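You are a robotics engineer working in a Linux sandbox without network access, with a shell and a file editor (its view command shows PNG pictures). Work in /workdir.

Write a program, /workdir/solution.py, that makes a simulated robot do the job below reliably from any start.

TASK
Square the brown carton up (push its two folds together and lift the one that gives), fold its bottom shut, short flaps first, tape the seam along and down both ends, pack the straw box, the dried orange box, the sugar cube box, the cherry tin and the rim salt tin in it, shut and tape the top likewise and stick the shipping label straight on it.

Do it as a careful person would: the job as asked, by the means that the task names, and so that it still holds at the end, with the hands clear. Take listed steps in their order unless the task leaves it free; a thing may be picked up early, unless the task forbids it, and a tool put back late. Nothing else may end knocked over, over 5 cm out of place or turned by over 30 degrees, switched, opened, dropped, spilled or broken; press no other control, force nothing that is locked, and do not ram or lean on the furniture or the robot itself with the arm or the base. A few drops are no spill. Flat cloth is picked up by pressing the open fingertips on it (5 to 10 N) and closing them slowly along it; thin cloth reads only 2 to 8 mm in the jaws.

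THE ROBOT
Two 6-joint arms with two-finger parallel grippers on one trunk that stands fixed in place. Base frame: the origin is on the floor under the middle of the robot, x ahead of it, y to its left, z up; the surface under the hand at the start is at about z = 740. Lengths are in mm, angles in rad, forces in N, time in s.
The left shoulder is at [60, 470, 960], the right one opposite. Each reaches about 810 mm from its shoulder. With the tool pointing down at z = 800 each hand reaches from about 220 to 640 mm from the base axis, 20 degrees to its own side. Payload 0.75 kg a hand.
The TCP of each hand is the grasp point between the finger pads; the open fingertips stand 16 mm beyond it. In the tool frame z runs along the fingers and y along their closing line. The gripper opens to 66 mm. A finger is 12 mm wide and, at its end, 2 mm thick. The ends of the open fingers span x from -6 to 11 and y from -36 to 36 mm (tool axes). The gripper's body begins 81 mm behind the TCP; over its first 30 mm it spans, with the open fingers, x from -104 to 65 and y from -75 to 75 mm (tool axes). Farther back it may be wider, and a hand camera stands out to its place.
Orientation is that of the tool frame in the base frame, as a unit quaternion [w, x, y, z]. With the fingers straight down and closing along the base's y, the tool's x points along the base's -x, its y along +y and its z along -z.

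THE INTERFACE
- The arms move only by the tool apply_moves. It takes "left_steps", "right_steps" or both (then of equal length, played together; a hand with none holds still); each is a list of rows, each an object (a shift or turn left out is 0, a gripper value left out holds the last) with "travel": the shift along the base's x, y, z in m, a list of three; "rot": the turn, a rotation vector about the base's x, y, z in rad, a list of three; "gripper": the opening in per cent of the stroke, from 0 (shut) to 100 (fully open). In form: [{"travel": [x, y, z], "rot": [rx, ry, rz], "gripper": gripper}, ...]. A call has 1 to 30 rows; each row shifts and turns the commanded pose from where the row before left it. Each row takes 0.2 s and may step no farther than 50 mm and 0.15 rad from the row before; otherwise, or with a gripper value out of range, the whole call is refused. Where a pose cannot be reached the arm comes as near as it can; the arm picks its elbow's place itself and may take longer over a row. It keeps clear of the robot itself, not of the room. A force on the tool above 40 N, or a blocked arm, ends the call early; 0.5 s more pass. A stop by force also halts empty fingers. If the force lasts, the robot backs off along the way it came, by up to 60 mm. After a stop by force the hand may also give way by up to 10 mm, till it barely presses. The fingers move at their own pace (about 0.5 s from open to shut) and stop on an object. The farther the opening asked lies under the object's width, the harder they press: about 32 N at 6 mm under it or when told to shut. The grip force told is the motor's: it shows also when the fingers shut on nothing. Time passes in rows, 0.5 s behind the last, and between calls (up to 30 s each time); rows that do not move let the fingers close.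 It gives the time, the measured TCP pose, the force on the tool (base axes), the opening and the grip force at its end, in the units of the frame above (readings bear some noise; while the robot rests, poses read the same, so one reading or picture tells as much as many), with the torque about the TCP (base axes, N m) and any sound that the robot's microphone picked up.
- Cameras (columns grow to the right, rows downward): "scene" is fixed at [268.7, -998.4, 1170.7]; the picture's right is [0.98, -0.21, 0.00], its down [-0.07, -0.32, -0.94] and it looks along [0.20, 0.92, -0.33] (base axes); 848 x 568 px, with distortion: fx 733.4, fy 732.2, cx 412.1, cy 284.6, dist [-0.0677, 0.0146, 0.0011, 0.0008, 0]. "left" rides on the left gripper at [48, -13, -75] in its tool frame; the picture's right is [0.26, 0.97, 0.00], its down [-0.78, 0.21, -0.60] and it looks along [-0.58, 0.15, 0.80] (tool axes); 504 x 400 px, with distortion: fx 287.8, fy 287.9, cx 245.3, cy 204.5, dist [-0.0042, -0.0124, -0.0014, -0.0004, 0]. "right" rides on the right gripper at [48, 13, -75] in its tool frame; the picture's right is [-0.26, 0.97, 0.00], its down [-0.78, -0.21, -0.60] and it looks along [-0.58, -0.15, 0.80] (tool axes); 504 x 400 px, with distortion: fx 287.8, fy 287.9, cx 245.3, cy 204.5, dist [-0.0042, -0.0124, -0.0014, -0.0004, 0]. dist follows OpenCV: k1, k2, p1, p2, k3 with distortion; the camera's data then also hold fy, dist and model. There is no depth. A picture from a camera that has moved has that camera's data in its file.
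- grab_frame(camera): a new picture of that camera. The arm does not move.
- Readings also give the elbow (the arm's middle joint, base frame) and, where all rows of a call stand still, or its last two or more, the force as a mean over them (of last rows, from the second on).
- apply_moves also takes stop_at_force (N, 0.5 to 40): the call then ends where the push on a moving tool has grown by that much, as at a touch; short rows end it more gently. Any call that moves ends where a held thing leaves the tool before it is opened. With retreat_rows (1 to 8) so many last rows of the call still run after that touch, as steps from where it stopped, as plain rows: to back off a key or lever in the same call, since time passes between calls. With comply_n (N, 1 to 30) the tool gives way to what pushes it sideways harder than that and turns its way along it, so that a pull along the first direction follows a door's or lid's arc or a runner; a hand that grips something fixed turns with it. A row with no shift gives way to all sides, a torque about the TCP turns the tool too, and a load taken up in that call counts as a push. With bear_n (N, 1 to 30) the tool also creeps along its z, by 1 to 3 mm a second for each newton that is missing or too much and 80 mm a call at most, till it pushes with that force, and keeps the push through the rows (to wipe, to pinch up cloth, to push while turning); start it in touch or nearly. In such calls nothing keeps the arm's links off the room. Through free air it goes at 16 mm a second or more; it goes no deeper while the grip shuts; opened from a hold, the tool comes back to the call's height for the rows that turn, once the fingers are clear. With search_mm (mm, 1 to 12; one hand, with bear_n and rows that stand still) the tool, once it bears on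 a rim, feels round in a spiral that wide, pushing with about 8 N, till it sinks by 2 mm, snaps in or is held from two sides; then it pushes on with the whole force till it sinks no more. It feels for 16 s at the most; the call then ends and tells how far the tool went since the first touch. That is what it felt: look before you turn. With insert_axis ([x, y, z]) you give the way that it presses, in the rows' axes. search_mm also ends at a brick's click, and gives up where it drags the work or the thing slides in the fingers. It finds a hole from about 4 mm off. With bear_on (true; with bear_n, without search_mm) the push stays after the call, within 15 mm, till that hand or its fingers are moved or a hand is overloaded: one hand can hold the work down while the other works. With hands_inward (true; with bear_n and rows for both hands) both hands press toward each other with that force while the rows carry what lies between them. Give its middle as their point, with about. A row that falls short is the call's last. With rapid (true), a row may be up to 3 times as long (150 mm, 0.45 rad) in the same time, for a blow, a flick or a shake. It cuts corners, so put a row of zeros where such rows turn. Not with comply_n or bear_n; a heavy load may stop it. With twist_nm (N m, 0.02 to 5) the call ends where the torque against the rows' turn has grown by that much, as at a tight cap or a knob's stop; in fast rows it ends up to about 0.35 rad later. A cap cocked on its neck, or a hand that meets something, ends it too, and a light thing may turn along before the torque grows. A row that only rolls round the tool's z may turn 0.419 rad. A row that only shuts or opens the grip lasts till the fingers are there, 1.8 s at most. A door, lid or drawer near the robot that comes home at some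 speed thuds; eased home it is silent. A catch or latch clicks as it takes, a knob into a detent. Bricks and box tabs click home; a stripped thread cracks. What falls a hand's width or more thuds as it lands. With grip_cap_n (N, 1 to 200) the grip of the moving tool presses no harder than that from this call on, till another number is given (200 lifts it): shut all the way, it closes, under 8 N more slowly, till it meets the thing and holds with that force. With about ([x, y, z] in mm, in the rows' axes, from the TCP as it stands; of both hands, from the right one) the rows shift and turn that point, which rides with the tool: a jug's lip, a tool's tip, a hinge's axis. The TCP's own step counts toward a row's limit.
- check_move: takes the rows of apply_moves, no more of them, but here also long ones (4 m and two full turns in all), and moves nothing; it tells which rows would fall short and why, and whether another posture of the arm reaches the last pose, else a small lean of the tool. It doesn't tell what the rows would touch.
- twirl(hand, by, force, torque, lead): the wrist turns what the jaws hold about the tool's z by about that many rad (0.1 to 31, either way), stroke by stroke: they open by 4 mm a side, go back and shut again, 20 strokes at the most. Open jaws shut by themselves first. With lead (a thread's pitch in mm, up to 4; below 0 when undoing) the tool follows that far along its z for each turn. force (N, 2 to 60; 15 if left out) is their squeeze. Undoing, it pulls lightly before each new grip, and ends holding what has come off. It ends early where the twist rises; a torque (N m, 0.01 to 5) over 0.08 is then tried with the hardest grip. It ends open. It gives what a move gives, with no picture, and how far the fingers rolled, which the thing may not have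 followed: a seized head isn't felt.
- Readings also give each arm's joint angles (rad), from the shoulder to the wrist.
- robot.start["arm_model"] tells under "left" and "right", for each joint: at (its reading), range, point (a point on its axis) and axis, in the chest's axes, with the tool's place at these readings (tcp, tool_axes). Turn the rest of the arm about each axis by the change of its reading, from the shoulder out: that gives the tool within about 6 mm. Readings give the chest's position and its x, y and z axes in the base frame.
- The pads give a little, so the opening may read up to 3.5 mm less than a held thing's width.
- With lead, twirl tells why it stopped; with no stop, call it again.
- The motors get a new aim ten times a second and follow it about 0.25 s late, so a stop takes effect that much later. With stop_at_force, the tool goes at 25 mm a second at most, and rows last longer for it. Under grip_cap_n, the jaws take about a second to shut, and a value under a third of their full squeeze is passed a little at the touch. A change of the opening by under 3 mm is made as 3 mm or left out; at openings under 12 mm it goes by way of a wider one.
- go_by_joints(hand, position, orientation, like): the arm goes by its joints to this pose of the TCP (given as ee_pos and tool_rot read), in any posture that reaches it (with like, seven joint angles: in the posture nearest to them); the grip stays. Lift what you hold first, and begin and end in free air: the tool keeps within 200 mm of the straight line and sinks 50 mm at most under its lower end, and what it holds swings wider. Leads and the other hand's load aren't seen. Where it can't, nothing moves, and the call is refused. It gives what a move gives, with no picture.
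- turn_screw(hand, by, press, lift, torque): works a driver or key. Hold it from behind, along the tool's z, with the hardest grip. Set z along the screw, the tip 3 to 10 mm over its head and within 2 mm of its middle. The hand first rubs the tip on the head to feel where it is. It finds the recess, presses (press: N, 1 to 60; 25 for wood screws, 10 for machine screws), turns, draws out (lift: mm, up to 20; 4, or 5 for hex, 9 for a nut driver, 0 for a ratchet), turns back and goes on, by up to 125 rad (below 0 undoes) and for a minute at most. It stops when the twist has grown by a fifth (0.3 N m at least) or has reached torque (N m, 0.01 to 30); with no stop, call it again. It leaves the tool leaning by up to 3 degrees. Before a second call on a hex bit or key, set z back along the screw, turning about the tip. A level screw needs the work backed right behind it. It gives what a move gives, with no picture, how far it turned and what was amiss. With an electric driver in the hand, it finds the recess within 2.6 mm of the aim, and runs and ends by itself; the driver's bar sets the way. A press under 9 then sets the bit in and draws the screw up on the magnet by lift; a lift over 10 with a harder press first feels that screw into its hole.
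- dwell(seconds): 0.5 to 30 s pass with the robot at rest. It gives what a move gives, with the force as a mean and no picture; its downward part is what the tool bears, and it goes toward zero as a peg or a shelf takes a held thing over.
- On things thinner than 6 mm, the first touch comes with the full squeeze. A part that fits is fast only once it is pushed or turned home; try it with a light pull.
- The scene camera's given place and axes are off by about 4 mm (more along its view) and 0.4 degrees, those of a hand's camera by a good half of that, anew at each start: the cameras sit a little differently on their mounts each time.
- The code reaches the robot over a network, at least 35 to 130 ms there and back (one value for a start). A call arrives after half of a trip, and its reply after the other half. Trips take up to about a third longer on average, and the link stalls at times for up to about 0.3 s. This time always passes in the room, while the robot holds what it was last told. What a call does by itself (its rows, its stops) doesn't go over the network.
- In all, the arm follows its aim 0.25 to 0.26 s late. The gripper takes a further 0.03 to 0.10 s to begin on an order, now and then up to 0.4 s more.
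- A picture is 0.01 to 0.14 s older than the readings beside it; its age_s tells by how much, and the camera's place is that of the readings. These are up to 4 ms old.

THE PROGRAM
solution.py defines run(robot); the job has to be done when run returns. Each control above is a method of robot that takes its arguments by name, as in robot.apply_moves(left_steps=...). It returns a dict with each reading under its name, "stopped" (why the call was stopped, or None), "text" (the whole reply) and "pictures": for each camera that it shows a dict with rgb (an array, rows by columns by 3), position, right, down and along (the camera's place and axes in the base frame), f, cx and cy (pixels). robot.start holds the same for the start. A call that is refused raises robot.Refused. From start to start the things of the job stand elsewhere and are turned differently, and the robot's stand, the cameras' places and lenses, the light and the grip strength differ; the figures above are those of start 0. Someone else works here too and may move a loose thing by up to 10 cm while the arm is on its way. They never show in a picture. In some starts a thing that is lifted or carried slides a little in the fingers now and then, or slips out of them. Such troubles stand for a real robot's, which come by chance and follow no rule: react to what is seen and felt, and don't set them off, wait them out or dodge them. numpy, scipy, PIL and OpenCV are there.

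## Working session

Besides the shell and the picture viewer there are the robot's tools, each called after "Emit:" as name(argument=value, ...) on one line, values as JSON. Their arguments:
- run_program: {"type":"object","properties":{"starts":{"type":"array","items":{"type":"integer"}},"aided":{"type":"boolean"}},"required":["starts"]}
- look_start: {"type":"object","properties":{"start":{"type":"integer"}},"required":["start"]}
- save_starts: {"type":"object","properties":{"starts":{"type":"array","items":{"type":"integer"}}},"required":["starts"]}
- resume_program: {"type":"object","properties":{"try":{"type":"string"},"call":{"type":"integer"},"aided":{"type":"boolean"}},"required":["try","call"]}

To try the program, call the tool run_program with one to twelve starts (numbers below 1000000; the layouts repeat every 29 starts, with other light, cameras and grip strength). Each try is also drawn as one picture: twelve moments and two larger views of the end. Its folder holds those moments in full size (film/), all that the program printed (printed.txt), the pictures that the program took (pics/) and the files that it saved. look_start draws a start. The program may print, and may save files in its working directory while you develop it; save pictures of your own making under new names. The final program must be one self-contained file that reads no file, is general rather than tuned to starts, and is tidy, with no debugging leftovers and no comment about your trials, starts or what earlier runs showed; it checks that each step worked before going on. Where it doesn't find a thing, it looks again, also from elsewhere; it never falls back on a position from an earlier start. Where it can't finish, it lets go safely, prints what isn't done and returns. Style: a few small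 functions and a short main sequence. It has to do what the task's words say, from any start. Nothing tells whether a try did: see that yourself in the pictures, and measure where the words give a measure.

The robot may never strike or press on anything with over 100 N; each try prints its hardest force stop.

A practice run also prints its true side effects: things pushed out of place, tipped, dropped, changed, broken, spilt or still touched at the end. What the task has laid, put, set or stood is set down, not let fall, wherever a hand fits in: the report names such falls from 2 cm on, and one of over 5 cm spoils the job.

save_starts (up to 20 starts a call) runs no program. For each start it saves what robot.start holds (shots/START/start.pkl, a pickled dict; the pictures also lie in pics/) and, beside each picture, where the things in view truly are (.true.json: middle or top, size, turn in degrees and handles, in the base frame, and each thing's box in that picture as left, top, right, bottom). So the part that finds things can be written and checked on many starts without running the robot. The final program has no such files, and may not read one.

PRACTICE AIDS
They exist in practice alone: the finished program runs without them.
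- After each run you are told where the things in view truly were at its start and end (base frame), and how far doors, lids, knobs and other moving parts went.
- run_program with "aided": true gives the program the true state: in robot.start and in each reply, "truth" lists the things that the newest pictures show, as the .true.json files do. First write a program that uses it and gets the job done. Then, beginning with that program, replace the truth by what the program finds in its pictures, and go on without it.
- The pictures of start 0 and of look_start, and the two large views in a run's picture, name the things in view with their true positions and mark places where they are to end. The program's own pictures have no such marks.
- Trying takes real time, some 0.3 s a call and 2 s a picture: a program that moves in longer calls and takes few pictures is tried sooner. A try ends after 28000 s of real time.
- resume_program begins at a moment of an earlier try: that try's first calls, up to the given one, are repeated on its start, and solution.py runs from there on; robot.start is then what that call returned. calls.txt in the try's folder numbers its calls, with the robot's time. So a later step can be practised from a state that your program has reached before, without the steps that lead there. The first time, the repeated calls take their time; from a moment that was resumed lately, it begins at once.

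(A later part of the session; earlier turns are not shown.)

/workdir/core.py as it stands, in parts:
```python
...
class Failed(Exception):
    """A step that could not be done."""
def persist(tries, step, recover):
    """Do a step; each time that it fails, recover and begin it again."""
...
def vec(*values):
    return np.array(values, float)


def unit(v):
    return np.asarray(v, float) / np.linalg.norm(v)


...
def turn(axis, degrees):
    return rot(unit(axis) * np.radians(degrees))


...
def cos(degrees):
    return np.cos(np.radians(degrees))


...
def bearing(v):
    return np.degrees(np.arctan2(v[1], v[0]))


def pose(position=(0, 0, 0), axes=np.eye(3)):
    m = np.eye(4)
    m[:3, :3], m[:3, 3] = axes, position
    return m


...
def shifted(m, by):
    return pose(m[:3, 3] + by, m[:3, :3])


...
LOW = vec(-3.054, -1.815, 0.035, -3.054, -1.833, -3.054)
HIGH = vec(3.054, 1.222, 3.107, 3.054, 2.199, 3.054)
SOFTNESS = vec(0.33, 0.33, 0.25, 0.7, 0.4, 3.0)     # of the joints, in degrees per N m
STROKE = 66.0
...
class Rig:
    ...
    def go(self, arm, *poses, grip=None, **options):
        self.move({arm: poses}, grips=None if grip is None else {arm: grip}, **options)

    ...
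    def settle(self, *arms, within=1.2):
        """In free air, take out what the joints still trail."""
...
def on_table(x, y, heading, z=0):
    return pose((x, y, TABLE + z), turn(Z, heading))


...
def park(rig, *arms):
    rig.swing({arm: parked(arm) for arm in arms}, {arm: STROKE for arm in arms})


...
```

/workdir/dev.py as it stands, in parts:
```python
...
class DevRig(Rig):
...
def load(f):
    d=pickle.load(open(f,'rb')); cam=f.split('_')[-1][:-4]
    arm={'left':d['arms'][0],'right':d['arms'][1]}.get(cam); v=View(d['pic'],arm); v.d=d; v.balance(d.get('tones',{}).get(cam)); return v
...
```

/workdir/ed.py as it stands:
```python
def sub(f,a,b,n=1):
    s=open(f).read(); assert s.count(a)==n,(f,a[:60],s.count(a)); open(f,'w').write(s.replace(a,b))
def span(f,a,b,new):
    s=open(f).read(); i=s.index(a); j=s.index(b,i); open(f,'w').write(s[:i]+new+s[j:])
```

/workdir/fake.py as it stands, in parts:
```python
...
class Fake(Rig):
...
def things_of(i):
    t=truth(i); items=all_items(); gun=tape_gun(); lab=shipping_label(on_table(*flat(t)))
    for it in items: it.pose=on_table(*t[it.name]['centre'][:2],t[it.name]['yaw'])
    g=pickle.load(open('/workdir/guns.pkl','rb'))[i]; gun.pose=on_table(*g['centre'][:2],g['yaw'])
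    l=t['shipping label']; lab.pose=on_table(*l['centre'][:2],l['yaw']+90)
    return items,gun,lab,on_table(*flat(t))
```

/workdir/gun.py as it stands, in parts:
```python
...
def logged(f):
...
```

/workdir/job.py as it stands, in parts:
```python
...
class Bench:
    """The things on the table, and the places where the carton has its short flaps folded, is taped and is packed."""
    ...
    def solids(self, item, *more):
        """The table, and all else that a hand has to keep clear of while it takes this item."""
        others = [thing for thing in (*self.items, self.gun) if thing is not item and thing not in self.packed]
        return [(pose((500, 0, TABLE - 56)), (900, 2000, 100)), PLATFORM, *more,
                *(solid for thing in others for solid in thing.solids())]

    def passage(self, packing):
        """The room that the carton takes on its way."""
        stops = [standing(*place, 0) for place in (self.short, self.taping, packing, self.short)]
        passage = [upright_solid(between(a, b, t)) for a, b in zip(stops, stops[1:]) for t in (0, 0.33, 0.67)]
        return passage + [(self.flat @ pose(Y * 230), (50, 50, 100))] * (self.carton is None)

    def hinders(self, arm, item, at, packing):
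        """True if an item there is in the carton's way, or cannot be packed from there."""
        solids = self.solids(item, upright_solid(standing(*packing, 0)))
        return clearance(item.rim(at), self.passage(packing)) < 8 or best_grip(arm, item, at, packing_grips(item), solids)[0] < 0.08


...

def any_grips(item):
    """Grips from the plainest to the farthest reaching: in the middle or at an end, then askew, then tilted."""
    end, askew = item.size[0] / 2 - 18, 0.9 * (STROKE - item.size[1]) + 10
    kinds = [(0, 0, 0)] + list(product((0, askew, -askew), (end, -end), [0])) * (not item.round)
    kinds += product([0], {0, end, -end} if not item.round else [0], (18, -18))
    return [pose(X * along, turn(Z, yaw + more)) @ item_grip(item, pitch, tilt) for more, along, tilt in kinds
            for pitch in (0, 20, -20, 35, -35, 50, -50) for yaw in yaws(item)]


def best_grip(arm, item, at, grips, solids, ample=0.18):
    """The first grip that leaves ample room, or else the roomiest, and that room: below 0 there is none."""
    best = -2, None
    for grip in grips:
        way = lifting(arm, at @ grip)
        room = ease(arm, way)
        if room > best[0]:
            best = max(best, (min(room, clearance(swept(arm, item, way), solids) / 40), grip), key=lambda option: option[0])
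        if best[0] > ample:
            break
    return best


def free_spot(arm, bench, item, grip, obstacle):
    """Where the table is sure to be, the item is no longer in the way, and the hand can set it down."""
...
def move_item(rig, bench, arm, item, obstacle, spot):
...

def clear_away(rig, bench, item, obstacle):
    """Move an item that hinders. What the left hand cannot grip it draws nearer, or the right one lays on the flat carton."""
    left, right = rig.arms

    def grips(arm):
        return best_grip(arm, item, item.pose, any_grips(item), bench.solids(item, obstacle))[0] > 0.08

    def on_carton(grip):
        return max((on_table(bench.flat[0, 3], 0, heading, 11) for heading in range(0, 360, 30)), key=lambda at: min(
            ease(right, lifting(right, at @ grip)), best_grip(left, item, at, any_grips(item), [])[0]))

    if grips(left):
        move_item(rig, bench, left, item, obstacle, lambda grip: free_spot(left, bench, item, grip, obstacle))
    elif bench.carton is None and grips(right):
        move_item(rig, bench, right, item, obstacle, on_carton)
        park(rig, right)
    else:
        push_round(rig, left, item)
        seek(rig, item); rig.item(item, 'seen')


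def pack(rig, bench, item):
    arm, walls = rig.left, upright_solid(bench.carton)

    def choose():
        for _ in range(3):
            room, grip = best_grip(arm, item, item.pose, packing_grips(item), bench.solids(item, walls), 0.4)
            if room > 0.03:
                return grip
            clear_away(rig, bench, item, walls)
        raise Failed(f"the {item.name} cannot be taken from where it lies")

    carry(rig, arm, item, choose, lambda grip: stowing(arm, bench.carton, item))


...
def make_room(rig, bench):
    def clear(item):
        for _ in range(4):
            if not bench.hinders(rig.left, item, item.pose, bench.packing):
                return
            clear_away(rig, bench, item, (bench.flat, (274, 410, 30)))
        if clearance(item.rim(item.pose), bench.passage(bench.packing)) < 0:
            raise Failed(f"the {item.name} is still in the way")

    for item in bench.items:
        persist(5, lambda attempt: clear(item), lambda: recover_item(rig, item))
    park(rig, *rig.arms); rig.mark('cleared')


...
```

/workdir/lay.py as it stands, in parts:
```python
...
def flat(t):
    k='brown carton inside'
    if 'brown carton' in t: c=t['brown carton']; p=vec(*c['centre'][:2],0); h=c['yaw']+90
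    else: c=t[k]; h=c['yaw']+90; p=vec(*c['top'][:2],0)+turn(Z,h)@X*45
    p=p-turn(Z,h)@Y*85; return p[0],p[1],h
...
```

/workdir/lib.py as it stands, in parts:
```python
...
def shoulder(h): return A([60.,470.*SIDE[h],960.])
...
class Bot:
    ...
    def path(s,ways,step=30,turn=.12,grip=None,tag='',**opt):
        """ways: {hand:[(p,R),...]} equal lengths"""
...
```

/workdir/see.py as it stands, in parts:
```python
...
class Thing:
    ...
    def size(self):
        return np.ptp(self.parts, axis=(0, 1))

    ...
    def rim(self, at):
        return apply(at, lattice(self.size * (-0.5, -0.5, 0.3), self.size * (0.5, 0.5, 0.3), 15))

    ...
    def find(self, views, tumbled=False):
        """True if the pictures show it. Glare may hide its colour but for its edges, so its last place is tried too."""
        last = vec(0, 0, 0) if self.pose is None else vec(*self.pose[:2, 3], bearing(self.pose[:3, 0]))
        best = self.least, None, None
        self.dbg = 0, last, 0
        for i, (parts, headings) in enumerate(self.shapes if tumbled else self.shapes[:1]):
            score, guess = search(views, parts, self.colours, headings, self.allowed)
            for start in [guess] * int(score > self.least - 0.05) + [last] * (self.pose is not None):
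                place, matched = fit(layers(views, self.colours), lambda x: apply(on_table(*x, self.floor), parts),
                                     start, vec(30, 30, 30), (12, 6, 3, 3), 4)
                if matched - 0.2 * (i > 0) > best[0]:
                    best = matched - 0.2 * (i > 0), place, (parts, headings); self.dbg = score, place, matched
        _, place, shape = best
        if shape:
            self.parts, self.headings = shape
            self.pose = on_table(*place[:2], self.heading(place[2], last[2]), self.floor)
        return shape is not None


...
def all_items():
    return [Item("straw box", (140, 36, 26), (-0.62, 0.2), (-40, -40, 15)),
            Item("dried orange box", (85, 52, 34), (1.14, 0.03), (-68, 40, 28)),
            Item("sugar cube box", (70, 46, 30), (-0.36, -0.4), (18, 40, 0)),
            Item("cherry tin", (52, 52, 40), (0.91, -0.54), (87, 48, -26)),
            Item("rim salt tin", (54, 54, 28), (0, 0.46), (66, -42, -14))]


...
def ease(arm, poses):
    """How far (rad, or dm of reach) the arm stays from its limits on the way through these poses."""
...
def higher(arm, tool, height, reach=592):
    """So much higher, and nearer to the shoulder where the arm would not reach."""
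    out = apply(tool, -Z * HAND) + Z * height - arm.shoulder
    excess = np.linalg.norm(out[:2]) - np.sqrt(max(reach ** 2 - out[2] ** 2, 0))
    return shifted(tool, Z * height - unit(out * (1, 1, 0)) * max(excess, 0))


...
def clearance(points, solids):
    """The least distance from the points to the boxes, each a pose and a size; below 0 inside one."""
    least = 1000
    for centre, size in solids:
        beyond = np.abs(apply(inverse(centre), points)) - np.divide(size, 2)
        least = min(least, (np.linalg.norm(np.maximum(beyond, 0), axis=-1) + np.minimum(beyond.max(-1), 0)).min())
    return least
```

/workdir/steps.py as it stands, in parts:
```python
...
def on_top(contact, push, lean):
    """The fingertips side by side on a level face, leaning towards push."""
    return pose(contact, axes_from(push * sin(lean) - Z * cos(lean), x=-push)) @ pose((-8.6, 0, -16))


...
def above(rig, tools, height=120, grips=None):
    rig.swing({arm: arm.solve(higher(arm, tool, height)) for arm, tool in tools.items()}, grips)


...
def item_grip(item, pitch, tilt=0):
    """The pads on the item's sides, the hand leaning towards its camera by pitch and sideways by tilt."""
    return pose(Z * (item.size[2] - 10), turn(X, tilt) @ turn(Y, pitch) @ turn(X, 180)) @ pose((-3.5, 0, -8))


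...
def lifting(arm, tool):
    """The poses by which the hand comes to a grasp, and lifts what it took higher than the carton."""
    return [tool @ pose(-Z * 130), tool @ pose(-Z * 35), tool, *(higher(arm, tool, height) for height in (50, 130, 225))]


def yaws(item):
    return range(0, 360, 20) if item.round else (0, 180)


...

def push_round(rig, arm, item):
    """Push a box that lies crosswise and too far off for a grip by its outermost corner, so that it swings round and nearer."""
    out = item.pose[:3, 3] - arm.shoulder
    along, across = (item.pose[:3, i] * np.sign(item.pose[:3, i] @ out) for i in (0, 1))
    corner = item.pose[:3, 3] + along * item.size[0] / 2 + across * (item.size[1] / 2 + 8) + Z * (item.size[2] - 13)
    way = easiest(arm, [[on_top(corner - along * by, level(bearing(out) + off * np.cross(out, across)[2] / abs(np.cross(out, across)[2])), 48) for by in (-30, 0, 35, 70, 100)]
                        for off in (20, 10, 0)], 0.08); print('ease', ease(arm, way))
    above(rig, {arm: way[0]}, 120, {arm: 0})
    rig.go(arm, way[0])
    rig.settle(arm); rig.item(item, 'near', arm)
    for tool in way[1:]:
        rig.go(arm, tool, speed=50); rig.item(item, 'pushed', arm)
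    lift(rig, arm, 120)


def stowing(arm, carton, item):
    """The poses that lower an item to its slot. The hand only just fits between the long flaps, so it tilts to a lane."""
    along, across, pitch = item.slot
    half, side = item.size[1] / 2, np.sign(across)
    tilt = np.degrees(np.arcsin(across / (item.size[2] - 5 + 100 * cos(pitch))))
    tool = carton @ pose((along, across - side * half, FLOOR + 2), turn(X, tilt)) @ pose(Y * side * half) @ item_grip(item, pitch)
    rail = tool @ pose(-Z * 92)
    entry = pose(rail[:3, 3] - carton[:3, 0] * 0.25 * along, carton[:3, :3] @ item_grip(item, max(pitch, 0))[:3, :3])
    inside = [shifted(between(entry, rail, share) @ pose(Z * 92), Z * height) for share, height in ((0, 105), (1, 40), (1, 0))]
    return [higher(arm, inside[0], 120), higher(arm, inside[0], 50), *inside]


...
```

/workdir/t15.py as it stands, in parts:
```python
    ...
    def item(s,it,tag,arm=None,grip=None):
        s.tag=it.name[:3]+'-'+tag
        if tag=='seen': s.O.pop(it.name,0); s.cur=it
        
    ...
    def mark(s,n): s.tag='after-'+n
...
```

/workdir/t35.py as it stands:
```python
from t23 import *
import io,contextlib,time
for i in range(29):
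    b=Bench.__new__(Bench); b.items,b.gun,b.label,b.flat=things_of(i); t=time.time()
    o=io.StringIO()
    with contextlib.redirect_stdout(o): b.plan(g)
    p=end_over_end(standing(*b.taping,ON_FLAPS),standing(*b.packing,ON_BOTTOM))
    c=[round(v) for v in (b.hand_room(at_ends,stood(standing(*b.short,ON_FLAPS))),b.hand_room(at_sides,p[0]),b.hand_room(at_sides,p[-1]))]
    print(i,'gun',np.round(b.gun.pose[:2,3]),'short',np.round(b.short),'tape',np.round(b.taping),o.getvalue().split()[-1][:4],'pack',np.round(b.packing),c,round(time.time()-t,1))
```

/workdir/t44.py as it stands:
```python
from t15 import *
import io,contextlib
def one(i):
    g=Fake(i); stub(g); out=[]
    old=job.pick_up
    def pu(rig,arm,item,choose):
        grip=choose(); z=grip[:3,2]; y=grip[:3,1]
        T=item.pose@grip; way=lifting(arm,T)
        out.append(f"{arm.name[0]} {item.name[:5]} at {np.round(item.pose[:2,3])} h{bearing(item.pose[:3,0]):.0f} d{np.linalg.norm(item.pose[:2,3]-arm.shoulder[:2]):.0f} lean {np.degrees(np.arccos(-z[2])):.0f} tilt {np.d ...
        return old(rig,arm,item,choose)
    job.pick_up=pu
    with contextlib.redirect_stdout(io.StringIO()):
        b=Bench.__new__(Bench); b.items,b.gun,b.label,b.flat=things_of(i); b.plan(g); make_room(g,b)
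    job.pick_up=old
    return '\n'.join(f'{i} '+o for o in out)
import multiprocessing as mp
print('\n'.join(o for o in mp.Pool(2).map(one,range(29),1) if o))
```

View /workdir/v/m.png

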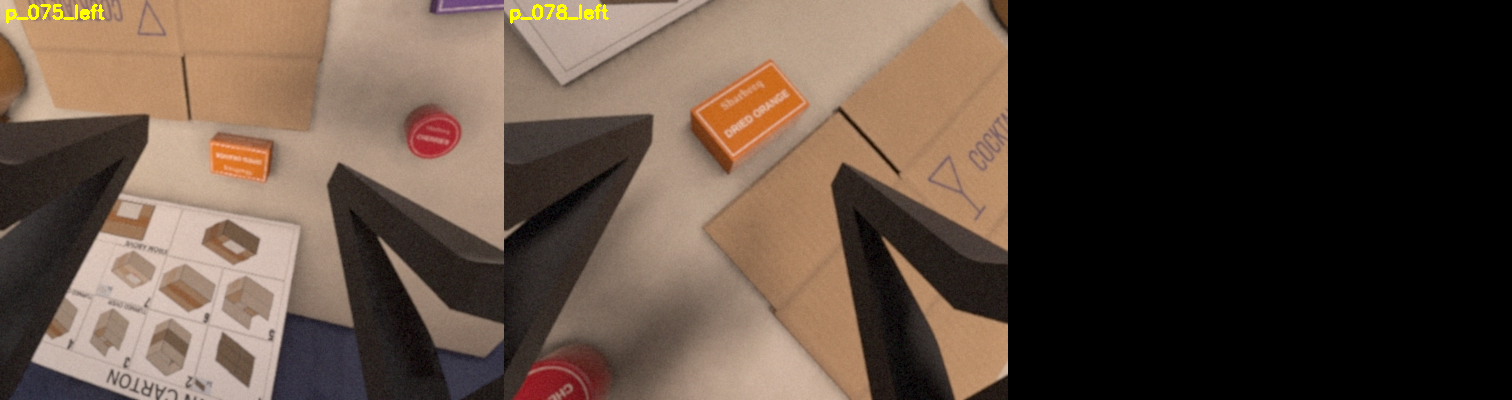

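```bash
cd /workdir && python3 - <<'E'
from ed import *
span('steps.py','def push_round(','def stowing(','''def push_round(rig, arm, item):
    """Push the outer end of a box that lies crosswise and too far off for a grip, so that it comes to point at the shoulder."""
    out = unit((item.pose[:3, 3] - arm.shoulder) * (1, 1, 0))
    along, across = (item.pose[:3, i] * np.sign(item.pose[:3, i] @ out) for i in (0, 1))
    if item.round or along @ out > cos(30):
        raise Failed(f"the {item.name} is out of reach")
    length, width, height = item.size
    contact = item.pose[:3, 3] + along * (length / 2 - 12) - across * (width / 2 + 8) + Z * (height - 18)
    start, end = (on_top(contact + across * by, out, 40) for by in (-12, 0.42 * length))
    above(rig, {arm: start}, 120, {arm: 0})
    rig.go(arm, start)
    rig.settle(arm); rig.item(item, 'near', arm)
    rig.go(arm, end, speed=40); rig.item(item, 'pushed', arm)
    rig.go(arm, shifted(end, -out * 10), higher(arm, end, 120))
    item.pose = pose(item.pose[:3, 3] + across * 15, turn(np.cross(along, across), 25) @ item.pose[:3, :3])


''')
span('job.py','def any_grips(','def best_grip(','''def any_grips(item):
    """Grips from the plainest to the farthest reaching: askew or tilted, as far as the open fingers still clear the item."""
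    def breadth(askew, tilt):
        return item.size[1] + 0.45 * abs(askew) + 0.5 * abs(tilt)

    end = item.size[0] / 2 - 18
    places = [(0, 0)] + [(along, askew) for askew in (0, 14, -14, 28, -28) for along in (end, -end) if not item.round]
    kinds = sorted(((*place, tilt) for place in places for tilt in (0, 18, -18)), key=lambda kind: breadth(*kind[1:]))
    return [pose(X * along, turn(Z, yaw + askew)) @ item_grip(item, pitch, tilt)
            for along, askew, tilt in kinds if breadth(askew, tilt) < STROKE - 2
            for pitch in (0, 20, -20, 35, -35, 50, -50) for yaw in yaws(item)]


''')
sub('job.py','What the left hand cannot grip it draws nearer, or the right one lays on the flat carton.','What the left hand cannot grip it pushes round, or the right one lays on the flat carton.')
sub('see.py','''                if matched - 0.2 * (i > 0) > best[0]:
                    best = matched - 0.2 * (i > 0), place, (parts, headings); self.dbg = score, place, matched''','''                if matched > self.least + 0.2 * (i > 0) and matched + score - 0.2 * (i > 0) > best[0]:
                    best = matched + score - 0.2 * (i > 0), place, (parts, headings); self.dbg = score, place, matched''')
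sub('see.py','best = self.least, None, None','best = -1, None, None')
E
OMP_NUM_THREADS=1 timeout 500 python3 t44.py 2>&1 | grep -v "lean 0 tilt 0 askew 0"
```

```text
0 l rim s at [646. 207.] h-94 d642 lean 35 tilt 0 askew 0 along 0 ease 0.24
1 l sugar at [693. 246.] h-20 d671 lean 35 tilt 0 askew 0 along -17 ease 0.27
2 l sugar at [669. 121.] h19 d702 lean 50 tilt 0 askew 28 along -17 ease 0.15
7 l sugar at [282. 295.] h-86 d283 lean 20 tilt 0 askew 14 along 17 ease 0.22
9 l dried at [719. 211.] h-67 d708 lean 50 tilt 0 askew 14 along -24 ease 0.09
10 l rim s at [609. 100.] h29 d662 lean 35 tilt 0 askew 0 along 0 ease 0.20
11 l sugar at [576. 175.] h166 d594 lean 20 tilt 0 askew 0 along 0 ease 0.31
13 l sugar at [585. 193.] h-86 d594 lean 35 tilt 0 askew 0 along 0 ease 0.26
14 l sugar at [652. 278.] h129 d622 lean 35 tilt 0 askew 0 along 0 ease 0.30
15 l sugar at [612. 260.] h-36 d591 lean 20 tilt 0 askew 0 along 0 ease 0.35
17 l sugar at [629. 340.] h85 d584 lean 35 tilt 0 askew 14 along 17 ease 0.19
18 l sugar at [645. 194.] h172 d647 lean 35 tilt 0 askew 0 along 0 ease 0.27
19 r sugar at [ 553. -103.] h-68 d615 lean 35 tilt 0 askew -28 along 17 ease 0.26
19 l sugar at [375.   0.] h-60 d566 lean 50 tilt 0 askew -14 along 17 ease 0.23
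22 l sugar at [592.  18.] h6 d698 lean 50 tilt 0 askew 28 along -17 ease 0.18
27 l sugar at [614.  54.] h103 d693 lean 50 tilt 0 askew 14 along 17 ease 0.17
```

Emit:
resume_program(try="097_start67", call=65, aided=true)

```text
start 67: the program ran to its end; ended at 217 s after 66 calls; force stops 0; side effects: none; picture: runs/101_start67/film.png
truly, at the start (base frame, mm): brown carton middle [525.0, 185.0, 742.0], turned -90.0 degrees; straw box middle [383.0, 546.0, 753.0], turned -90.0 degrees; brown carton inside top [480.0, 185.0, 828.0], turned -90.0 degrees; dried orange box middle [704.0, 212.0, 757.0], turned -93.0 degrees; sugar cube box middle [499.0, 435.0, 755.0], turned 97.0 degrees; cherry tin middle [638.0, 438.0, 760.0], turned 84.0 degrees; rim salt tin middle [607.0, 576.0, 754.0], turned 11.0 degrees; shipping label middle [615.0, -355.0, 815.0], turned -90.0 degrees; brown carton back bottom flap middle [431.0, 15.0, 752.0], turned to 0.0 degrees (shut 90.0, open 0.0); brown carton right bottom flap middle [435.0, -20.0, 745.0], turned to -0.0 degrees (shut 90.0, open 0.0); brown carton left bottom flap middle [435.0, 220.0, 749.0], turned to 0.0 degrees (shut 90.0, open 0.0); brown carton back wall middle [525.0, 15.0, 752.0], turned to 178.0 degrees (shut 90.0, open 0.0); brown carton front bottom flap middle [431.0, 185.0, 742.0], turned to 0.0 degrees (shut 90.0, open 0.0); brown carton left wall middle [525.0, 220.0, 749.0], turned to 2.0 degrees (shut 90.0, open 0.0); brown carton back top flap middle [619.0, 15.0, 752.0], turned to 0.0 degrees (shut 90.0, open 0.0); brown carton left top flap middle [615.0, 220.0, 749.0], turned to 0.0 degrees (shut 90.0, open 0.0)
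truly, at the end (base frame, mm): brown carton middle [525.0, 185.0, 742.0], turned -90.0 degrees; straw box middle [383.0, 546.0, 753.0], turned -90.0 degrees; brown carton inside top [480.0, 185.0, 828.0], turned -90.0 degrees; dried orange box middle [729.0, 216.0, 757.0], turned -70.0 degrees; sugar cube box middle [499.0, 435.0, 755.0], turned 97.0 degrees; cherry tin middle [638.0, 438.0, 760.0], turned 84.0 degrees; rim salt tin middle [607.0, 576.0, 754.0], turned 11.0 degrees; shipping label middle [615.0, -355.0, 815.0], turned -90.0 degrees; brown carton front top flap middle [619.0, 185.0, 742.0], turned to -0.0 degrees (shut 90.0, open 0.0); brown carton left top flap middle [615.0, 220.0, 748.0], turned to 0.3 degrees (shut 90.0, open 0.0); brown carton back top flap middle [619.0, 15.0, 752.0], turned to 0.0 degrees (shut 90.0, open 0.0); brown carton left wall middle [525.0, 220.0, 749.0], turned to 2.0 degrees (shut 90.0, open 0.0); brown carton right top flap middle [615.0, -20.0, 745.0], turned to -0.0 degrees (shut 90.0, open 0.0); leaflet middle [919.0, 100.0, 873.0], turned -90.0 degrees; brown carton back wall middle [525.0, 15.0, 752.0], turned to 178.0 degrees (shut 90.0, open 0.0); brown carton left bottom flap middle [435.0, 220.0, 749.0], turned to 0.0 degrees (shut 90.0, open 0.0)
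truly, parts that move: brown carton back bottom flap turns from 90 (shut) to 0 (open) degrees: 0 at the start, 0 to 0 on the way, 0 at the end; brown carton right bottom flap turns from 90 (shut) to 0 (open) degrees: -0 at the start, -0 to -0 on the way, -0 at the end; brown carton left bottom flap turns from 90 (shut) to 0 (open) degrees: 0 at the start, 0 to 0 on the way, 0 at the end; brown carton back wall turns from 90 (shut) to 0 (open) degrees: 178 at the start, 178 to 178 on the way, 178 at the end; brown carton front bottom flap turns from 90 (shut) to 0 (open) degrees: 0 at the start, 0 to 0 on the way, 0 at the end; brown carton left wall turns from 90 (shut) to 0 (open) degrees: 2 at the start, 2 to 2 on the way, 2 at the end; brown carton back top flap turns from 90 (shut) to 0 (open) degrees: 0 at the start, 0 to 0 on the way, 0 at the end; brown carton left top flap turns from 90 (shut) to 0 (open) degrees: 0 at the start, 0 to 0.3 on the way, 0.3 at the end
#69 dried  near true [704.0, 212.0, 757.0] -93.0 tilt 0  w 0.0 e [0.9 0.2 0.7] F [14. -7. -7.]
Trying again, as the left arm cannot reach [702. 175. 774.].
#78 dried  seen true [704.0, 212.0, 757.0] -93.0 tilt 0  est [701.  208.9  87.9] score 0.83 m 0.47
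[85. 52. 34.]
#82 dried  near true [704.0, 212.0, 757.0] -93.0 tilt 0  w 0.0 e [-0.5  0.6 -0.2] F [14. -6. -6.]
#83 dried  pushed true [729.0, 216.0, 757.0] -70.0 tilt 0  w 0.0 e [0.1 0.1 3. ] F [-17.   7.   4.]
#86 dried  seen true [729.0, 216.0, 757.0] -70.0 tilt 0  est [724.8 212.6 -69. ] score 0.83 m 0.62
#91 dried  near true [729.0, 216.0, 757.0] -70.0 tilt 0  w 0.0 e [-1.8 -1.2 -0.1] F [16. -8. -5.]
Trying again, as the left arm cannot reach [704. 175. 774.].
#100 dried  seen true [729.0, 216.0, 757.0] -70.0 tilt 0  est [727.7 212.6 -66.5] score 0.85 m 0.50
[85. 52. 34.]
#105 dried  near true [729.0, 216.0, 757.0] -70.0 tilt 0  w 0.0 e [-0.4  0.6 -0.7] F [18. -9. -7.]
Trying again, as the left arm cannot reach [702. 171. 774.].
#114 dried  seen true [729.0, 216.0, 757.0] -70.0 tilt 0  est [728.1 211.7 113.4] score 0.84 m 0.52
[85. 52. 34.]
#119 dried  near true [729.0, 216.0, 757.0] -70.0 tilt 0  w 0.0 e [ 1.9 -0.1  4.8] F [-4.  3. -4.]
Trying again, as the left arm cannot reach [702. 170. 774.].
#128 dried  seen true [729.0, 216.0, 757.0] -70.0 tilt 0  est [728.2 211.3 113.1] score 0.84 m 0.52
[85. 52. 34.]
#131 dried  near true [729.0, 216.0, 757.0] -70.0 tilt 0  w 0.0 e [ 0.5 -1.   0.1] F [-16.   8.   4.]
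FAILED the left arm cannot reach [702. 170. 774.]
```

```bash
cd /workdir && cat > t45.py <<'E'
from t15 import *
import core,steps
g=Fake(9); L=g.left
its={i.name:i for i in all_items()}
for name,at in (('dried orange box',on_table(700,210,-93)),('sugar cube box',None)):
    it=its[name]
    if at is None:
        at=[i for i in things_of(2)[0] if i.name==name][0].pose; print(at[:3,3],bearing(at[:3,0]))
    for extra in (0,0.05):
        core.HIGH[1]=1.222+extra
        print(name,'extra',extra)
        for tilt in (0,10,18):
            row=[]
            for askew in (0,7,14,21,28):
                best=max((ease(L,lifting(L,at@pose(X*al,turn(Z,yaw+s*askew))@item_grip(it,p,t*tilt))),p,al) for al in (it.size[0]/2-16,16-it.size[0]/2) for yaw in (0,180) for s in (1,-1) for t in (1,-1) for p in (-58,-50,-42,-35,-20,20,35,42,50,58))
                row.append('%5.2f p%3d'%best[:2])
            print(' tilt',tilt,row)
E
OMP_NUM_THREADS=1 python3 t45.py; python3 - <<'E'
import pickle
d=pickle.load(open('/workdir/shots/0/start.pkl','rb'))
print(d['arm_model']['left'])
E
```

```text
dried orange box extra 0
 tilt 0 ['-1.00 p 58', '-1.00 p 58', '-1.00 p 58', '-1.00 p 58', ' 0.01 p-50']
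 tilt 10 ['-1.00 p 58', '-1.00 p 58', '-1.00 p 58', ' 0.03 p-42', ' 0.10 p-42']
 tilt 18 ['-1.00 p 58', '-1.00 p 58', ' 0.07 p 35', ' 0.12 p-35', ' 0.16 p 42']
dried orange box extra 0.05
 tilt 0 ['-1.00 p 58', '-1.00 p 58', '-1.00 p 58', '-1.00 p 58', ' 0.06 p-50']
 tilt 10 ['-1.00 p 58', '-1.00 p 58', '-1.00 p 58', ' 0.08 p-42', ' 0.15 p 50']
 tilt 18 ['-1.00 p 58', ' 0.04 p 35', ' 0.12 p 35', ' 0.15 p 50', ' 0.21 p 42']
[659. 132. 740.] 44.0
sugar cube box extra 0
 tilt 0 ['-1.00 p 58', '-1.00 p 58', '-1.00 p 58', '-1.00 p 58', '-1.00 p 58']
 tilt 10 ['-1.00 p 58', '-1.00 p 58', '-1.00 p 58', ' 0.00 p-42', ' 0.08 p-42']
 tilt 18 ['-1.00 p 58', '-1.00 p 58', ' 0.04 p 35', ' 0.10 p-35', ' 0.14 p 42']
sugar cube box extra 0.05
 tilt 0 ['-1.00 p 58', '-1.00 p 58', '-1.00 p 58', '-1.00 p 58', ' 0.02 p-50']
 tilt 10 ['-1.00 p 58', '-1.00 p 58', '-1.00 p 58', ' 0.05 p-42', ' 0.13 p-42']
 tilt 18 ['-1.00 p 58', ' 0.01 p 35', ' 0.09 p 35', ' 0.13 p-35', ' 0.19 p 42']
{'at': [0.70878, 0.1487, 0.0, 1.61373, -0.00175, 1.38754, 0.70791], 'range': [[-3.05433, 3.05433], [-1.81514, 1.22173], [0.0, 0.0], [0.03491, 3.10669], [-3.05433, 3.05433], [-1.8326, 2.19911], [-3.05433, 3.05433]], 'point': [[60.0, 470.0, -48.0], [60.0, 470.0, 0.0], [60.0, 470.0, 0.0], [138.4, 402.7, 287.9], [287.5, 274.9, 249.8], [362.0, 211.0, 230.7], [361.5, 211.7, 126.0]], 'axis': [[0.0, 0.0, -1.0], [0.6509, 0.7591, 0.0], [0.0, 0.0, 0.0], [0.6509, 0.7591, 0.0], [-0.7453, 0.639, 0.1905], [0.6512, 0.7589, 0.0016], [0.0053, -0.0067, 1.0]], 'slides': [False, False, False, False, False, False, False], 'tcp': [361.0, 212.4, 31.0], 'tool_axes': [[-1.0, 0.0005, 0.0045], [0.0005, 1.0, 0.0067], [-0.0045, 0.0067, -1.0]]}
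```

```bash
cd /workdir && OMP_NUM_THREADS=1 python3 t35.py > /tmp/plan_a.txt 2>&1; python3 - <<'E'
from ed import *
span('steps.py','def push_round(','def stowing(','')
sub('core.py','HIGH = vec(3.054, 1.222, 3.107, 3.054, 2.199, 3.054)','HIGH = vec(3.054, 1.27, 3.107, 3.054, 2.199, 3.054)      # the shoulder needs less margin, as it is aimed above its sag')
sub('job.py','if breadth(askew, tilt) < STROKE - 2','if breadth(askew, tilt) < STROKE + 2')
span('job.py','def clear_away(','def pack(','''def clear_away(rig, bench, item, obstacle):
    """Move an item that hinders. What the left hand cannot reach, the right one passes it by way of the flat carton."""
    left, right = rig.arms

    def on_carton(grip):
        return max((on_table(bench.flat[0, 3], 0, heading, 11) for heading in range(0, 360, 30)), key=lambda at: min(
            ease(right, lifting(right, at @ grip)), best_grip(left, item, at, any_grips(item), [])[0]))

    if bench.carton is None and item.pose[1, 3] < 60:
        if best_grip(left, item, item.pose, any_grips(item), bench.solids(item, obstacle))[0] < 0.08:
            move_item(rig, bench, right, item, obstacle, on_carton)
            park(rig, right)
    move_item(rig, bench, left, item, obstacle, lambda grip: free_spot(left, bench, item, grip, obstacle))


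''')
span('job.py','    def clear(item):','    for item in bench.items:\n        persist(5','''    def clear(item):
        if bench.hinders(rig.left, item, item.pose, bench.packing):
            clear_away(rig, bench, item, (bench.flat, (274, 410, 20)))
            if clearance(item.rim(item.pose), bench.passage(bench.packing)) < 0:
                raise Failed(f"the {item.name} is still in the way")

''')
E
OMP_NUM_THREADS=1 python3 t35.py > /tmp/plan_b.txt 2>&1; diff /tmp/plan_a.txt /tmp/plan_b.txt; OMP_NUM_THREADS=1 timeout 500 python3 t44.py 2>&1 | grep -v "lean 0 tilt 0 askew 0"
```

```text
1,16c1,16
< 0 gun [ 514. -363.] short [415. -30.   3.] tape [415. -70.  60.] 0.25 pack [415.  30.  85.] [34, 80, 59] 1.5
< 1 gun [ 591. -234.] short [410. -30.   3.] tape [390. -40.  60.] 0.25 pack [410.  26.  85.] [35, 86, 28] 1.3
< 2 gun [ 514. -313.] short [415. -30.   3.] tape [415. -70.  60.] 0.25 pack [415.  30.  85.] [27, 35, 30] 1.2
< 3 gun [ 477. -300.] short [410. -30.   3.] tape [410. -50.  60.] 0.25 pack [410.  26.  85.] [24, 37, 28] 1.5
< 4 gun [ 620. -344.] short [410. -30.   3.] tape [410. -70.  60.] 0.25 pack [410.  26.  85.] [41, 122, 65] 1.4
< 5 gun [ 493. -229.] short [410. -10.   3.] tape [390.  10.  69.] 0.16 pack [430.  43.  75.] [30, 20, 20] 1.1
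< 6 gun [ 538. -410.] short [410. -30.   3.] tape [410. -70.  60.] 0.25 pack [390.  11.  75.] [63, 111, 92] 1.4
< 7 gun [ 414. -313.] short [410. -30.   3.] tape [410. -50.  60.] 0.25 pack [410.  26.  75.] [14, 31, 30] 1.3
< 8 gun [ 478. -329.] short [410. -30.   3.] tape [410. -60.  60.] 0.25 pack [410.  26.  85.] [27, 34, 30] 1.6
< 9 gun [ 564. -213.] short [465. -10.   3.] tape [430.   0.  63.] 0.12 pack [465.  76.  85.] [30, 35, 21] 1.3
< 10 gun [ 480. -339.] short [410. -30.   3.] tape [410. -70.  60.] 0.25 pack [410.  26.  85.] [29, 35, 32] 1.4
< 11 gun [ 464. -330.] short [410. -30.   3.] tape [410. -70.  60.] 0.25 pack [410.  26.  85.] [21, 45, 32] 1.1
< 12 gun [ 542. -404.] short [410. -30.   3.] tape [410. -70.  60.] 0.25 pack [410.  26.  85.] [57, 98, 70] 1.0
< 13 gun [ 546. -356.] short [410. -30.   3.] tape [410. -70.  60.] 0.25 pack [410.  26.  85.] [30, 62, 32] 1.1
< 14 gun [ 521. -394.] short [415. -30.   3.] tape [415. -70.  60.] 0.25 pack [415.  30.  85.] [49, 110, 87] 1.5
< 15 gun [ 523. -360.] short [415. -30.   3.] tape [415. -70.  60.] 0.25 pack [415.  30.  85.] [34, 82, 59] 1.7
---
> 0 gun [ 514. -363.] short [415. -30.   3.] tape [415. -70.  60.] 0.25 pack [415.  30.  85.] [34, 80, 59] 1.8
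> 1 gun [ 591. -234.] short [410. -30.   3.] tape [390. -40.  60.] 0.25 pack [410.  26.  85.] [35, 86, 28] 1.6
> 2 gun [ 514. -313.] short [415. -30.   3.] tape [415. -70.  60.] 0.25 pack [415.  30.  85.] [27, 35, 30] 1.5
> 3 gun [ 477. -300.] short [410. -30.   3.] tape [410. -50.  60.] 0.25 pack [410.  26.  85.] [24, 37, 28] 1.8
> 4 gun [ 620. -344.] short [410. -30.   3.] tape [410. -70.  60.] 0.25 pack [410.  26.  85.] [41, 122, 65] 1.5
> 5 gun [ 493. -229.] short [410. -10.   3.] tape [390.  10.  69.] 0.16 pack [430.  43.  75.] [30, 20, 20] 0.8
> 6 gun [ 538. -410.] short [410. -30.   3.] tape [410. -70.  60.] 0.25 pack [390.  11.  75.] [63, 111, 92] 1.1
> 7 gun [ 414. -313.] short [410. -30.   3.] tape [410. -50.  60.] 0.25 pack [410.  26.  75.] [14, 31, 30] 1.6
> 8 gun [ 478. -329.] short [410. -30.   3.] tape [410. -60.  60.] 0.25 pack [410.  26.  85.] [27, 34, 30] 2.0
> 9 gun [ 564. -213.] short [465. -10.   3.] tape [430.   0.  63.] 0.12 pack [465.  76.  85.] [30, 35, 21] 1.7
> 10 gun [ 480. -339.] short [410. -30.   3.] tape [410. -70.  60.] 0.25 pack [410.  26.  85.] [29, 35, 32] 1.7
> 11 gun [ 464. -330.] short [410. -30.   3.] tape [410. -70.  60.] 0.25 pack [410.  26.  85.] [21, 45, 32] 1.5
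> 12 gun [ 542. -404.] short [410. -30.   3.] tape [410. -70.  60.] 0.25 pack [410.  26.  85.] [57, 98, 70] 1.6
> 13 gun [ 546. -356.] short [410. -30.   3.] tape [410. -70.  60.] 0.25 pack [410.  26.  85.] [30, 62, 32] 1.5
> 14 gun [ 521. -394.] short [415. -30.   3.] tape [415. -70.  60.] 0.25 pack [415.  30.  85.] [49, 110, 87] 1.3
> 15 gun [ 523. -360.] short [415. -30.   3.] tape [415. -70.  60.] 0.25 pack [415.  30.  85.] [34, 82, 59] 1.8
18,20c18,20
< 17 gun [ 522. -237.] short [410. -30.   3.] tape [375.  20.  69.] 0.24 pack [430.  43.  85.] [30, 29, 20] 1.5
< 18 gun [ 513. -351.] short [415. -30.   3.] tape [415. -70.  60.] 0.25 pack [415.  30.  85.] [30, 37, 34] 1.7
< 19 gun [ 414. -413.] short [410. -10.   3.] tape [410. -70.  60.] 0.25 pack [410.  26.  85.] [29, 67, 30] 1.3
---
> 17 gun [ 522. -237.] short [410. -30.   3.] tape [375.  20.  69.] 0.24 pack [430.  43.  85.] [30, 29, 20] 1.1
> 18 gun [ 513. -351.] short [415. -30.   3.] tape [415. -70.  60.] 0.25 pack [415.  30.  85.] [30, 37, 34] 1.5
> 19 gun [ 414. -413.] short [410. -10.   3.] tape [410. -70.  60.] 0.25 pack [410.  26.  85.] [29, 67, 30] 1.4
23,29c23,29
< 22 gun [ 472. -295.] short [410. -30.   3.] tape [410. -60.  60.] 0.25 pack [410.  26.  85.] [24, 35, 23] 1.4
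< 23 gun [ 506. -306.] short [410. -30.   3.] tape [410. -30.  63.] 0.25 pack [410.  26.  85.] [24, 31, 30] 1.2
< 24 gun [ 433. -244.] short [410. -30.   3.] tape [390.   0.  66.] 0.25 pack [430.  77.  75.] [14, 34, 12] 1.0
< 25 gun [ 565. -263.] short [410. -30.   3.] tape [410. -20.  66.] 0.25 pack [410.  26.  85.] [28, 40, 20] 1.2
< 26 gun [ 507. -328.] short [410. -30.   3.] tape [410. -70.  60.] 0.25 pack [410.  26.  85.] [28, 45, 32] 1.7
< 27 gun [ 464. -313.] short [410. -30.   3.] tape [410. -70.  60.] 0.25 pack [410.  26.  85.] [22, 31, 30] 1.4
< 28 gun [ 420. -276.] short [410. -30.   3.] tape [375.   0.  66.] 0.25 pack [410.  59.  75.] [14, 31, 30] 1.7
---
> 22 gun [ 472. -295.] short [410. -30.   3.] tape [410. -60.  60.] 0.25 pack [410.  26.  85.] [24, 35, 23] 1.5
> 23 gun [ 506. -306.] short [410. -30.   3.] tape [410. -30.  63.] 0.25 pack [410.  26.  85.] [24, 31, 30] 1.7
> 24 gun [ 433. -244.] short [410. -30.   3.] tape [390.   0.  66.] 0.25 pack [450.  97. 100.] [14, 34, 20] 1.5
> 25 gun [ 565. -263.] short [410. -30.   3.] tape [410. -20.  66.] 0.25 pack [410.  26.  85.] [28, 40, 20] 1.6
> 26 gun [ 507. -328.] short [410. -30.   3.] tape [410. -70.  60.] 0.25 pack [410.  26.  85.] [28, 45, 32] 1.8
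> 27 gun [ 464. -313.] short [410. -30.   3.] tape [410. -70.  60.] 0.25 pack [410.  26.  85.] [22, 31, 30] 1.7
> 28 gun [ 420. -276.] short [410. -30.   3.] tape [375.   0.  66.] 0.25 pack [450.  61. 100.] [14, 31, 20] 1.9
1 l sugar at [693. 246.] h-20 d671 lean 35 tilt 0 askew 0 along -17 ease 0.31
2 l sugar at [659. 132.] h44 d688 lean 52 tilt -18 askew 27 along 17 ease 0.15
7 l sugar at [282. 295.] h-86 d283 lean 20 tilt 0 askew 14 along 17 ease 0.22
9 l dried at [704. 212.] h-92 d694 lean 39 tilt 18 askew -13 along -24 ease 0.11
10 l rim s at [609. 100.] h29 d662 lean 35 tilt 0 askew 0 along 0 ease 0.20
11 l sugar at [576. 175.] h166 d594 lean 20 tilt 0 askew 0 along 0 ease 0.31
13 l sugar at [585. 193.] h-86 d594 lean 35 tilt 0 askew 0 along 0 ease 0.29
14 l sugar at [652. 278.] h129 d622 lean 35 tilt 0 askew 0 along 0 ease 0.35
15 l sugar at [612. 260.] h-36 d591 lean 20 tilt 0 askew 0 along 0 ease 0.35
17 l sugar at [629. 340.] h85 d584 lean 35 tilt 0 askew 14 along 17 ease 0.19
18 l sugar at [645. 194.] h172 d647 lean 35 tilt 0 askew 0 along 0 ease 0.32
19 r sugar at [ 553. -103.] h-68 d615 lean 35 tilt 0 askew -28 along 17 ease 0.29
19 l sugar at [375.   0.] h-60 d566 lean 20 tilt 0 askew 0 along 0 ease 0.51
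22 l sugar at [592.  18.] h6 d698 lean 50 tilt 0 askew 28 along -17 ease 0.23
27 l sugar at [599.  57.] h78 d679 lean 50 tilt 0 askew -28 along 17 ease 0.17
```

Emit:
resume_program(try="097_start67", call=65, aided=true)

```text
start 67: the program ran to its end; ended at 161 s after 20 calls; force stops 0; side effects: none; picture: runs/102_start67/film.png
truly, at the start (base frame, mm): brown carton middle [525.0, 185.0, 742.0], turned -90.0 degrees; straw box middle [383.0, 546.0, 753.0], turned -90.0 degrees; brown carton inside top [480.0, 185.0, 828.0], turned -90.0 degrees; dried orange box middle [704.0, 212.0, 757.0], turned -93.0 degrees; sugar cube box middle [499.0, 435.0, 755.0], turned 97.0 degrees; cherry tin middle [638.0, 438.0, 760.0], turned 84.0 degrees; rim salt tin middle [607.0, 576.0, 754.0], turned 11.0 degrees; shipping label middle [615.0, -355.0, 815.0], turned -90.0 degrees; brown carton back bottom flap middle [431.0, 15.0, 752.0], turned to 0.0 degrees (shut 90.0, open 0.0); brown carton right bottom flap middle [435.0, -20.0, 745.0], turned to -0.0 degrees (shut 90.0, open 0.0); brown carton left bottom flap middle [435.0, 220.0, 749.0], turned to 0.0 degrees (shut 90.0, open 0.0); brown carton back wall middle [525.0, 15.0, 752.0], turned to 178.0 degrees (shut 90.0, open 0.0); brown carton front bottom flap middle [431.0, 185.0, 742.0], turned to 0.0 degrees (shut 90.0, open 0.0); brown carton left wall middle [525.0, 220.0, 749.0], turned to 2.0 degrees (shut 90.0, open 0.0); brown carton back top flap middle [619.0, 15.0, 752.0], turned to 0.0 degrees (shut 90.0, open 0.0); brown carton left top flap middle [615.0, 220.0, 749.0], turned to 0.0 degrees (shut 90.0, open 0.0)
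truly, at the end (base frame, mm): brown carton middle [525.0, 185.0, 742.0], turned -90.0 degrees; straw box middle [383.0, 546.0, 753.0], turned -90.0 degrees; brown carton inside top [480.0, 185.0, 828.0], turned -90.0 degrees; dried orange box middle [412.0, 397.0, 757.0], turned -80.0 degrees; sugar cube box middle [499.0, 435.0, 755.0], turned 97.0 degrees; cherry tin middle [638.0, 438.0, 760.0], turned 84.0 degrees; rim salt tin middle [607.0, 576.0, 754.0], turned 11.0 degrees; shipping label middle [615.0, -355.0, 815.0], turned -90.0 degrees; grooved post middle [393.0, -615.0, 797.0], turned 0.0 degrees; grooved post middle [395.0, -703.0, 797.0], turned -90.0 degrees; pink star pane middle [480.0, -660.0, 799.0], turned -90.0 degrees; light bar middle [312.0, -665.0, 748.0], turned -90.0 degrees; mirror pane middle [525.0, -660.0, 799.0], turned -90.0 degrees; brown carton left bottom flap middle [435.0, 220.0, 749.0], turned to 0.0 degrees (shut 90.0, open 0.0)
truly, parts that move: brown carton back bottom flap turns from 90 (shut) to 0 (open) degrees: 0 at the start, 0 to 0 on the way, 0 at the end; brown carton right bottom flap turns from 90 (shut) to 0 (open) degrees: -0 at the start, -0 to -0 on the way, -0 at the end; brown carton left bottom flap turns from 90 (shut) to 0 (open) degrees: 0 at the start, 0 to 0 on the way, 0 at the end; brown carton back wall turns from 90 (shut) to 0 (open) degrees: 178 at the start, 178 to 178 on the way, 178 at the end; brown carton front bottom flap turns from 90 (shut) to 0 (open) degrees: 0 at the start, 0 to 0 on the way, 0 at the end; brown carton left wall turns from 90 (shut) to 0 (open) degrees: 2 at the start, 2 to 2 on the way, 2 at the end; brown carton back top flap turns from 90 (shut) to 0 (open)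 degrees: 0 at the start, 0 to 0 on the way, 0 at the end; brown carton left top flap turns from 90 (shut) to 0 (open) degrees: 0 at the start, 0 to 0.2 on the way, 0.2 at the end
#68 dried  seen true [704.0, 212.0, 757.0] -93.0 tilt 0  est [699.4 212.3  87.1] score 0.77 m 0.49
#72 dried  gripped true [701.0, 210.0, 757.0] -90.0 tilt 0  w 59.2 e [-1.3 -1.4 -2.7] F [10. -0.  5.] held [697.9 210.9 754.4]
#74 dried  lifted true [689.0, 211.0, 978.0] -84.0 tilt 8  w 53.3 e [ 1.3 -1.5 -0.5] F [-0. -0. -6.] held [682.6 214.7 981.6]
#77 dried  over true [395.0, 414.0, 783.0] -82.0 tilt 8  w 53.3 e [ 0.1 -0.4 -0. ] F [-6. -0.  3.]
#78 dried  down true [411.0, 397.0, 761.0] -82.0 tilt 9  w 52.9 e [2.6 0.5 3.9] F [-8.  2. 15.]
#80 dried  left true [412.0, 397.0, 757.0] -80.0 tilt 0  w 65.9 e [ 0.3  0.8 -1.3] F [-0.  0. -7.]
== mark cleared at call 85
```

```bash
cd /workdir && cat > solution.py <<'E'
import sys; sys.path.insert(0,'/workdir')
from gun import *
import job
def go(robot):
    rig=DevRig(robot); b=job.Bench(rig); rig.mem['bench']=b; rig.mark('bench')
    job.make_room(rig,b)
run=logged(go)
E
OMP_NUM_THREADS=1 OPENBLAS_NUM_THREADS=1 python3 t15.py | grep -v l-box | cut -c1-250
```

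```text
multiprocessing.pool.RemoteTraceback: 
"""
Traceback (most recent call last):
  File "/workdir/t15.py", line 37, in one
    with contextlib.redirect_stdout(io.StringIO()): return check(whole,[i],6,True)
                                                           ~~~~~^^^^^^^^^^^^^^^^^^
  File "/workdir/fake.py", line 74, in check
    try: fn(g)
         ~~^^^
  File "/workdir/t15.py", line 33, in whole
    make_room(g,b); erect(g,b); close_end(g,b); turn_upright(g,b)
                                ~~~~~~~~~^^^^^
  File "/workdir/job.py", line 369, in close_end
    retry(rig, seam); rig.mark('taped')
    ~~~~~^^^^^^^^^^^
  File "/workdir/job.py", line 252, in retry
    return persist(tries, step, lambda: withdraw(rig, *rig.arms))
  File "/workdir/t15.py", line 29, in <lambda>
    job.label_at=lat; job.shows_inside=ins; job.persist=lambda n,step,rec:step(0)
                                                                          ~~~~^^^
  File "/workdir/job.py", line 357, in seam
    tape(rig, bench, rips)
    ~~~~^^^^^^^^^^^^^^^^^^
  File "/workdir/job.py", line 340, in tape
    tape_seam(rig, bench.carton, persist(3, fetch, put_back), rips)
    ~~~~~~~~~^^^^^^^^^^^^^^^^^^^^^^^^^^^^^^^^^^^^^^^^^^^^^^^^^^^^^^
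  File "/workdir/steps.py", line 484, in tape_seam
    grip = gun_in_hand(rig); print('again', rig.dbg)
  File "/workdir/see.py", line 154, in gun_in_hand
    red, amber = ramp(-view.green, 0.12, 0.3), ramp(view.warm + view.green, 0.55, 0.9)
                       ^^^^^^^^^^
AttributeError: 'NoneType' object has no attribute 'green'
"""

The above exception was the direct cause of the following exception:

Traceback (most recent call last):
  File "/workdir/t15.py", line 40, in <module>
    for b in mp.Pool(2).map(one,[int(a) for a in sys.argv[1:]] or range(29),1):
             ~~~~~~~~~~~~~~^^^^^^^^^^^^^^^^^^^^^^^^^^^^^^^^^^^^^^^^^^^^^^^^^^^
AttributeError: 'NoneType' object has no attribute 'green'
```

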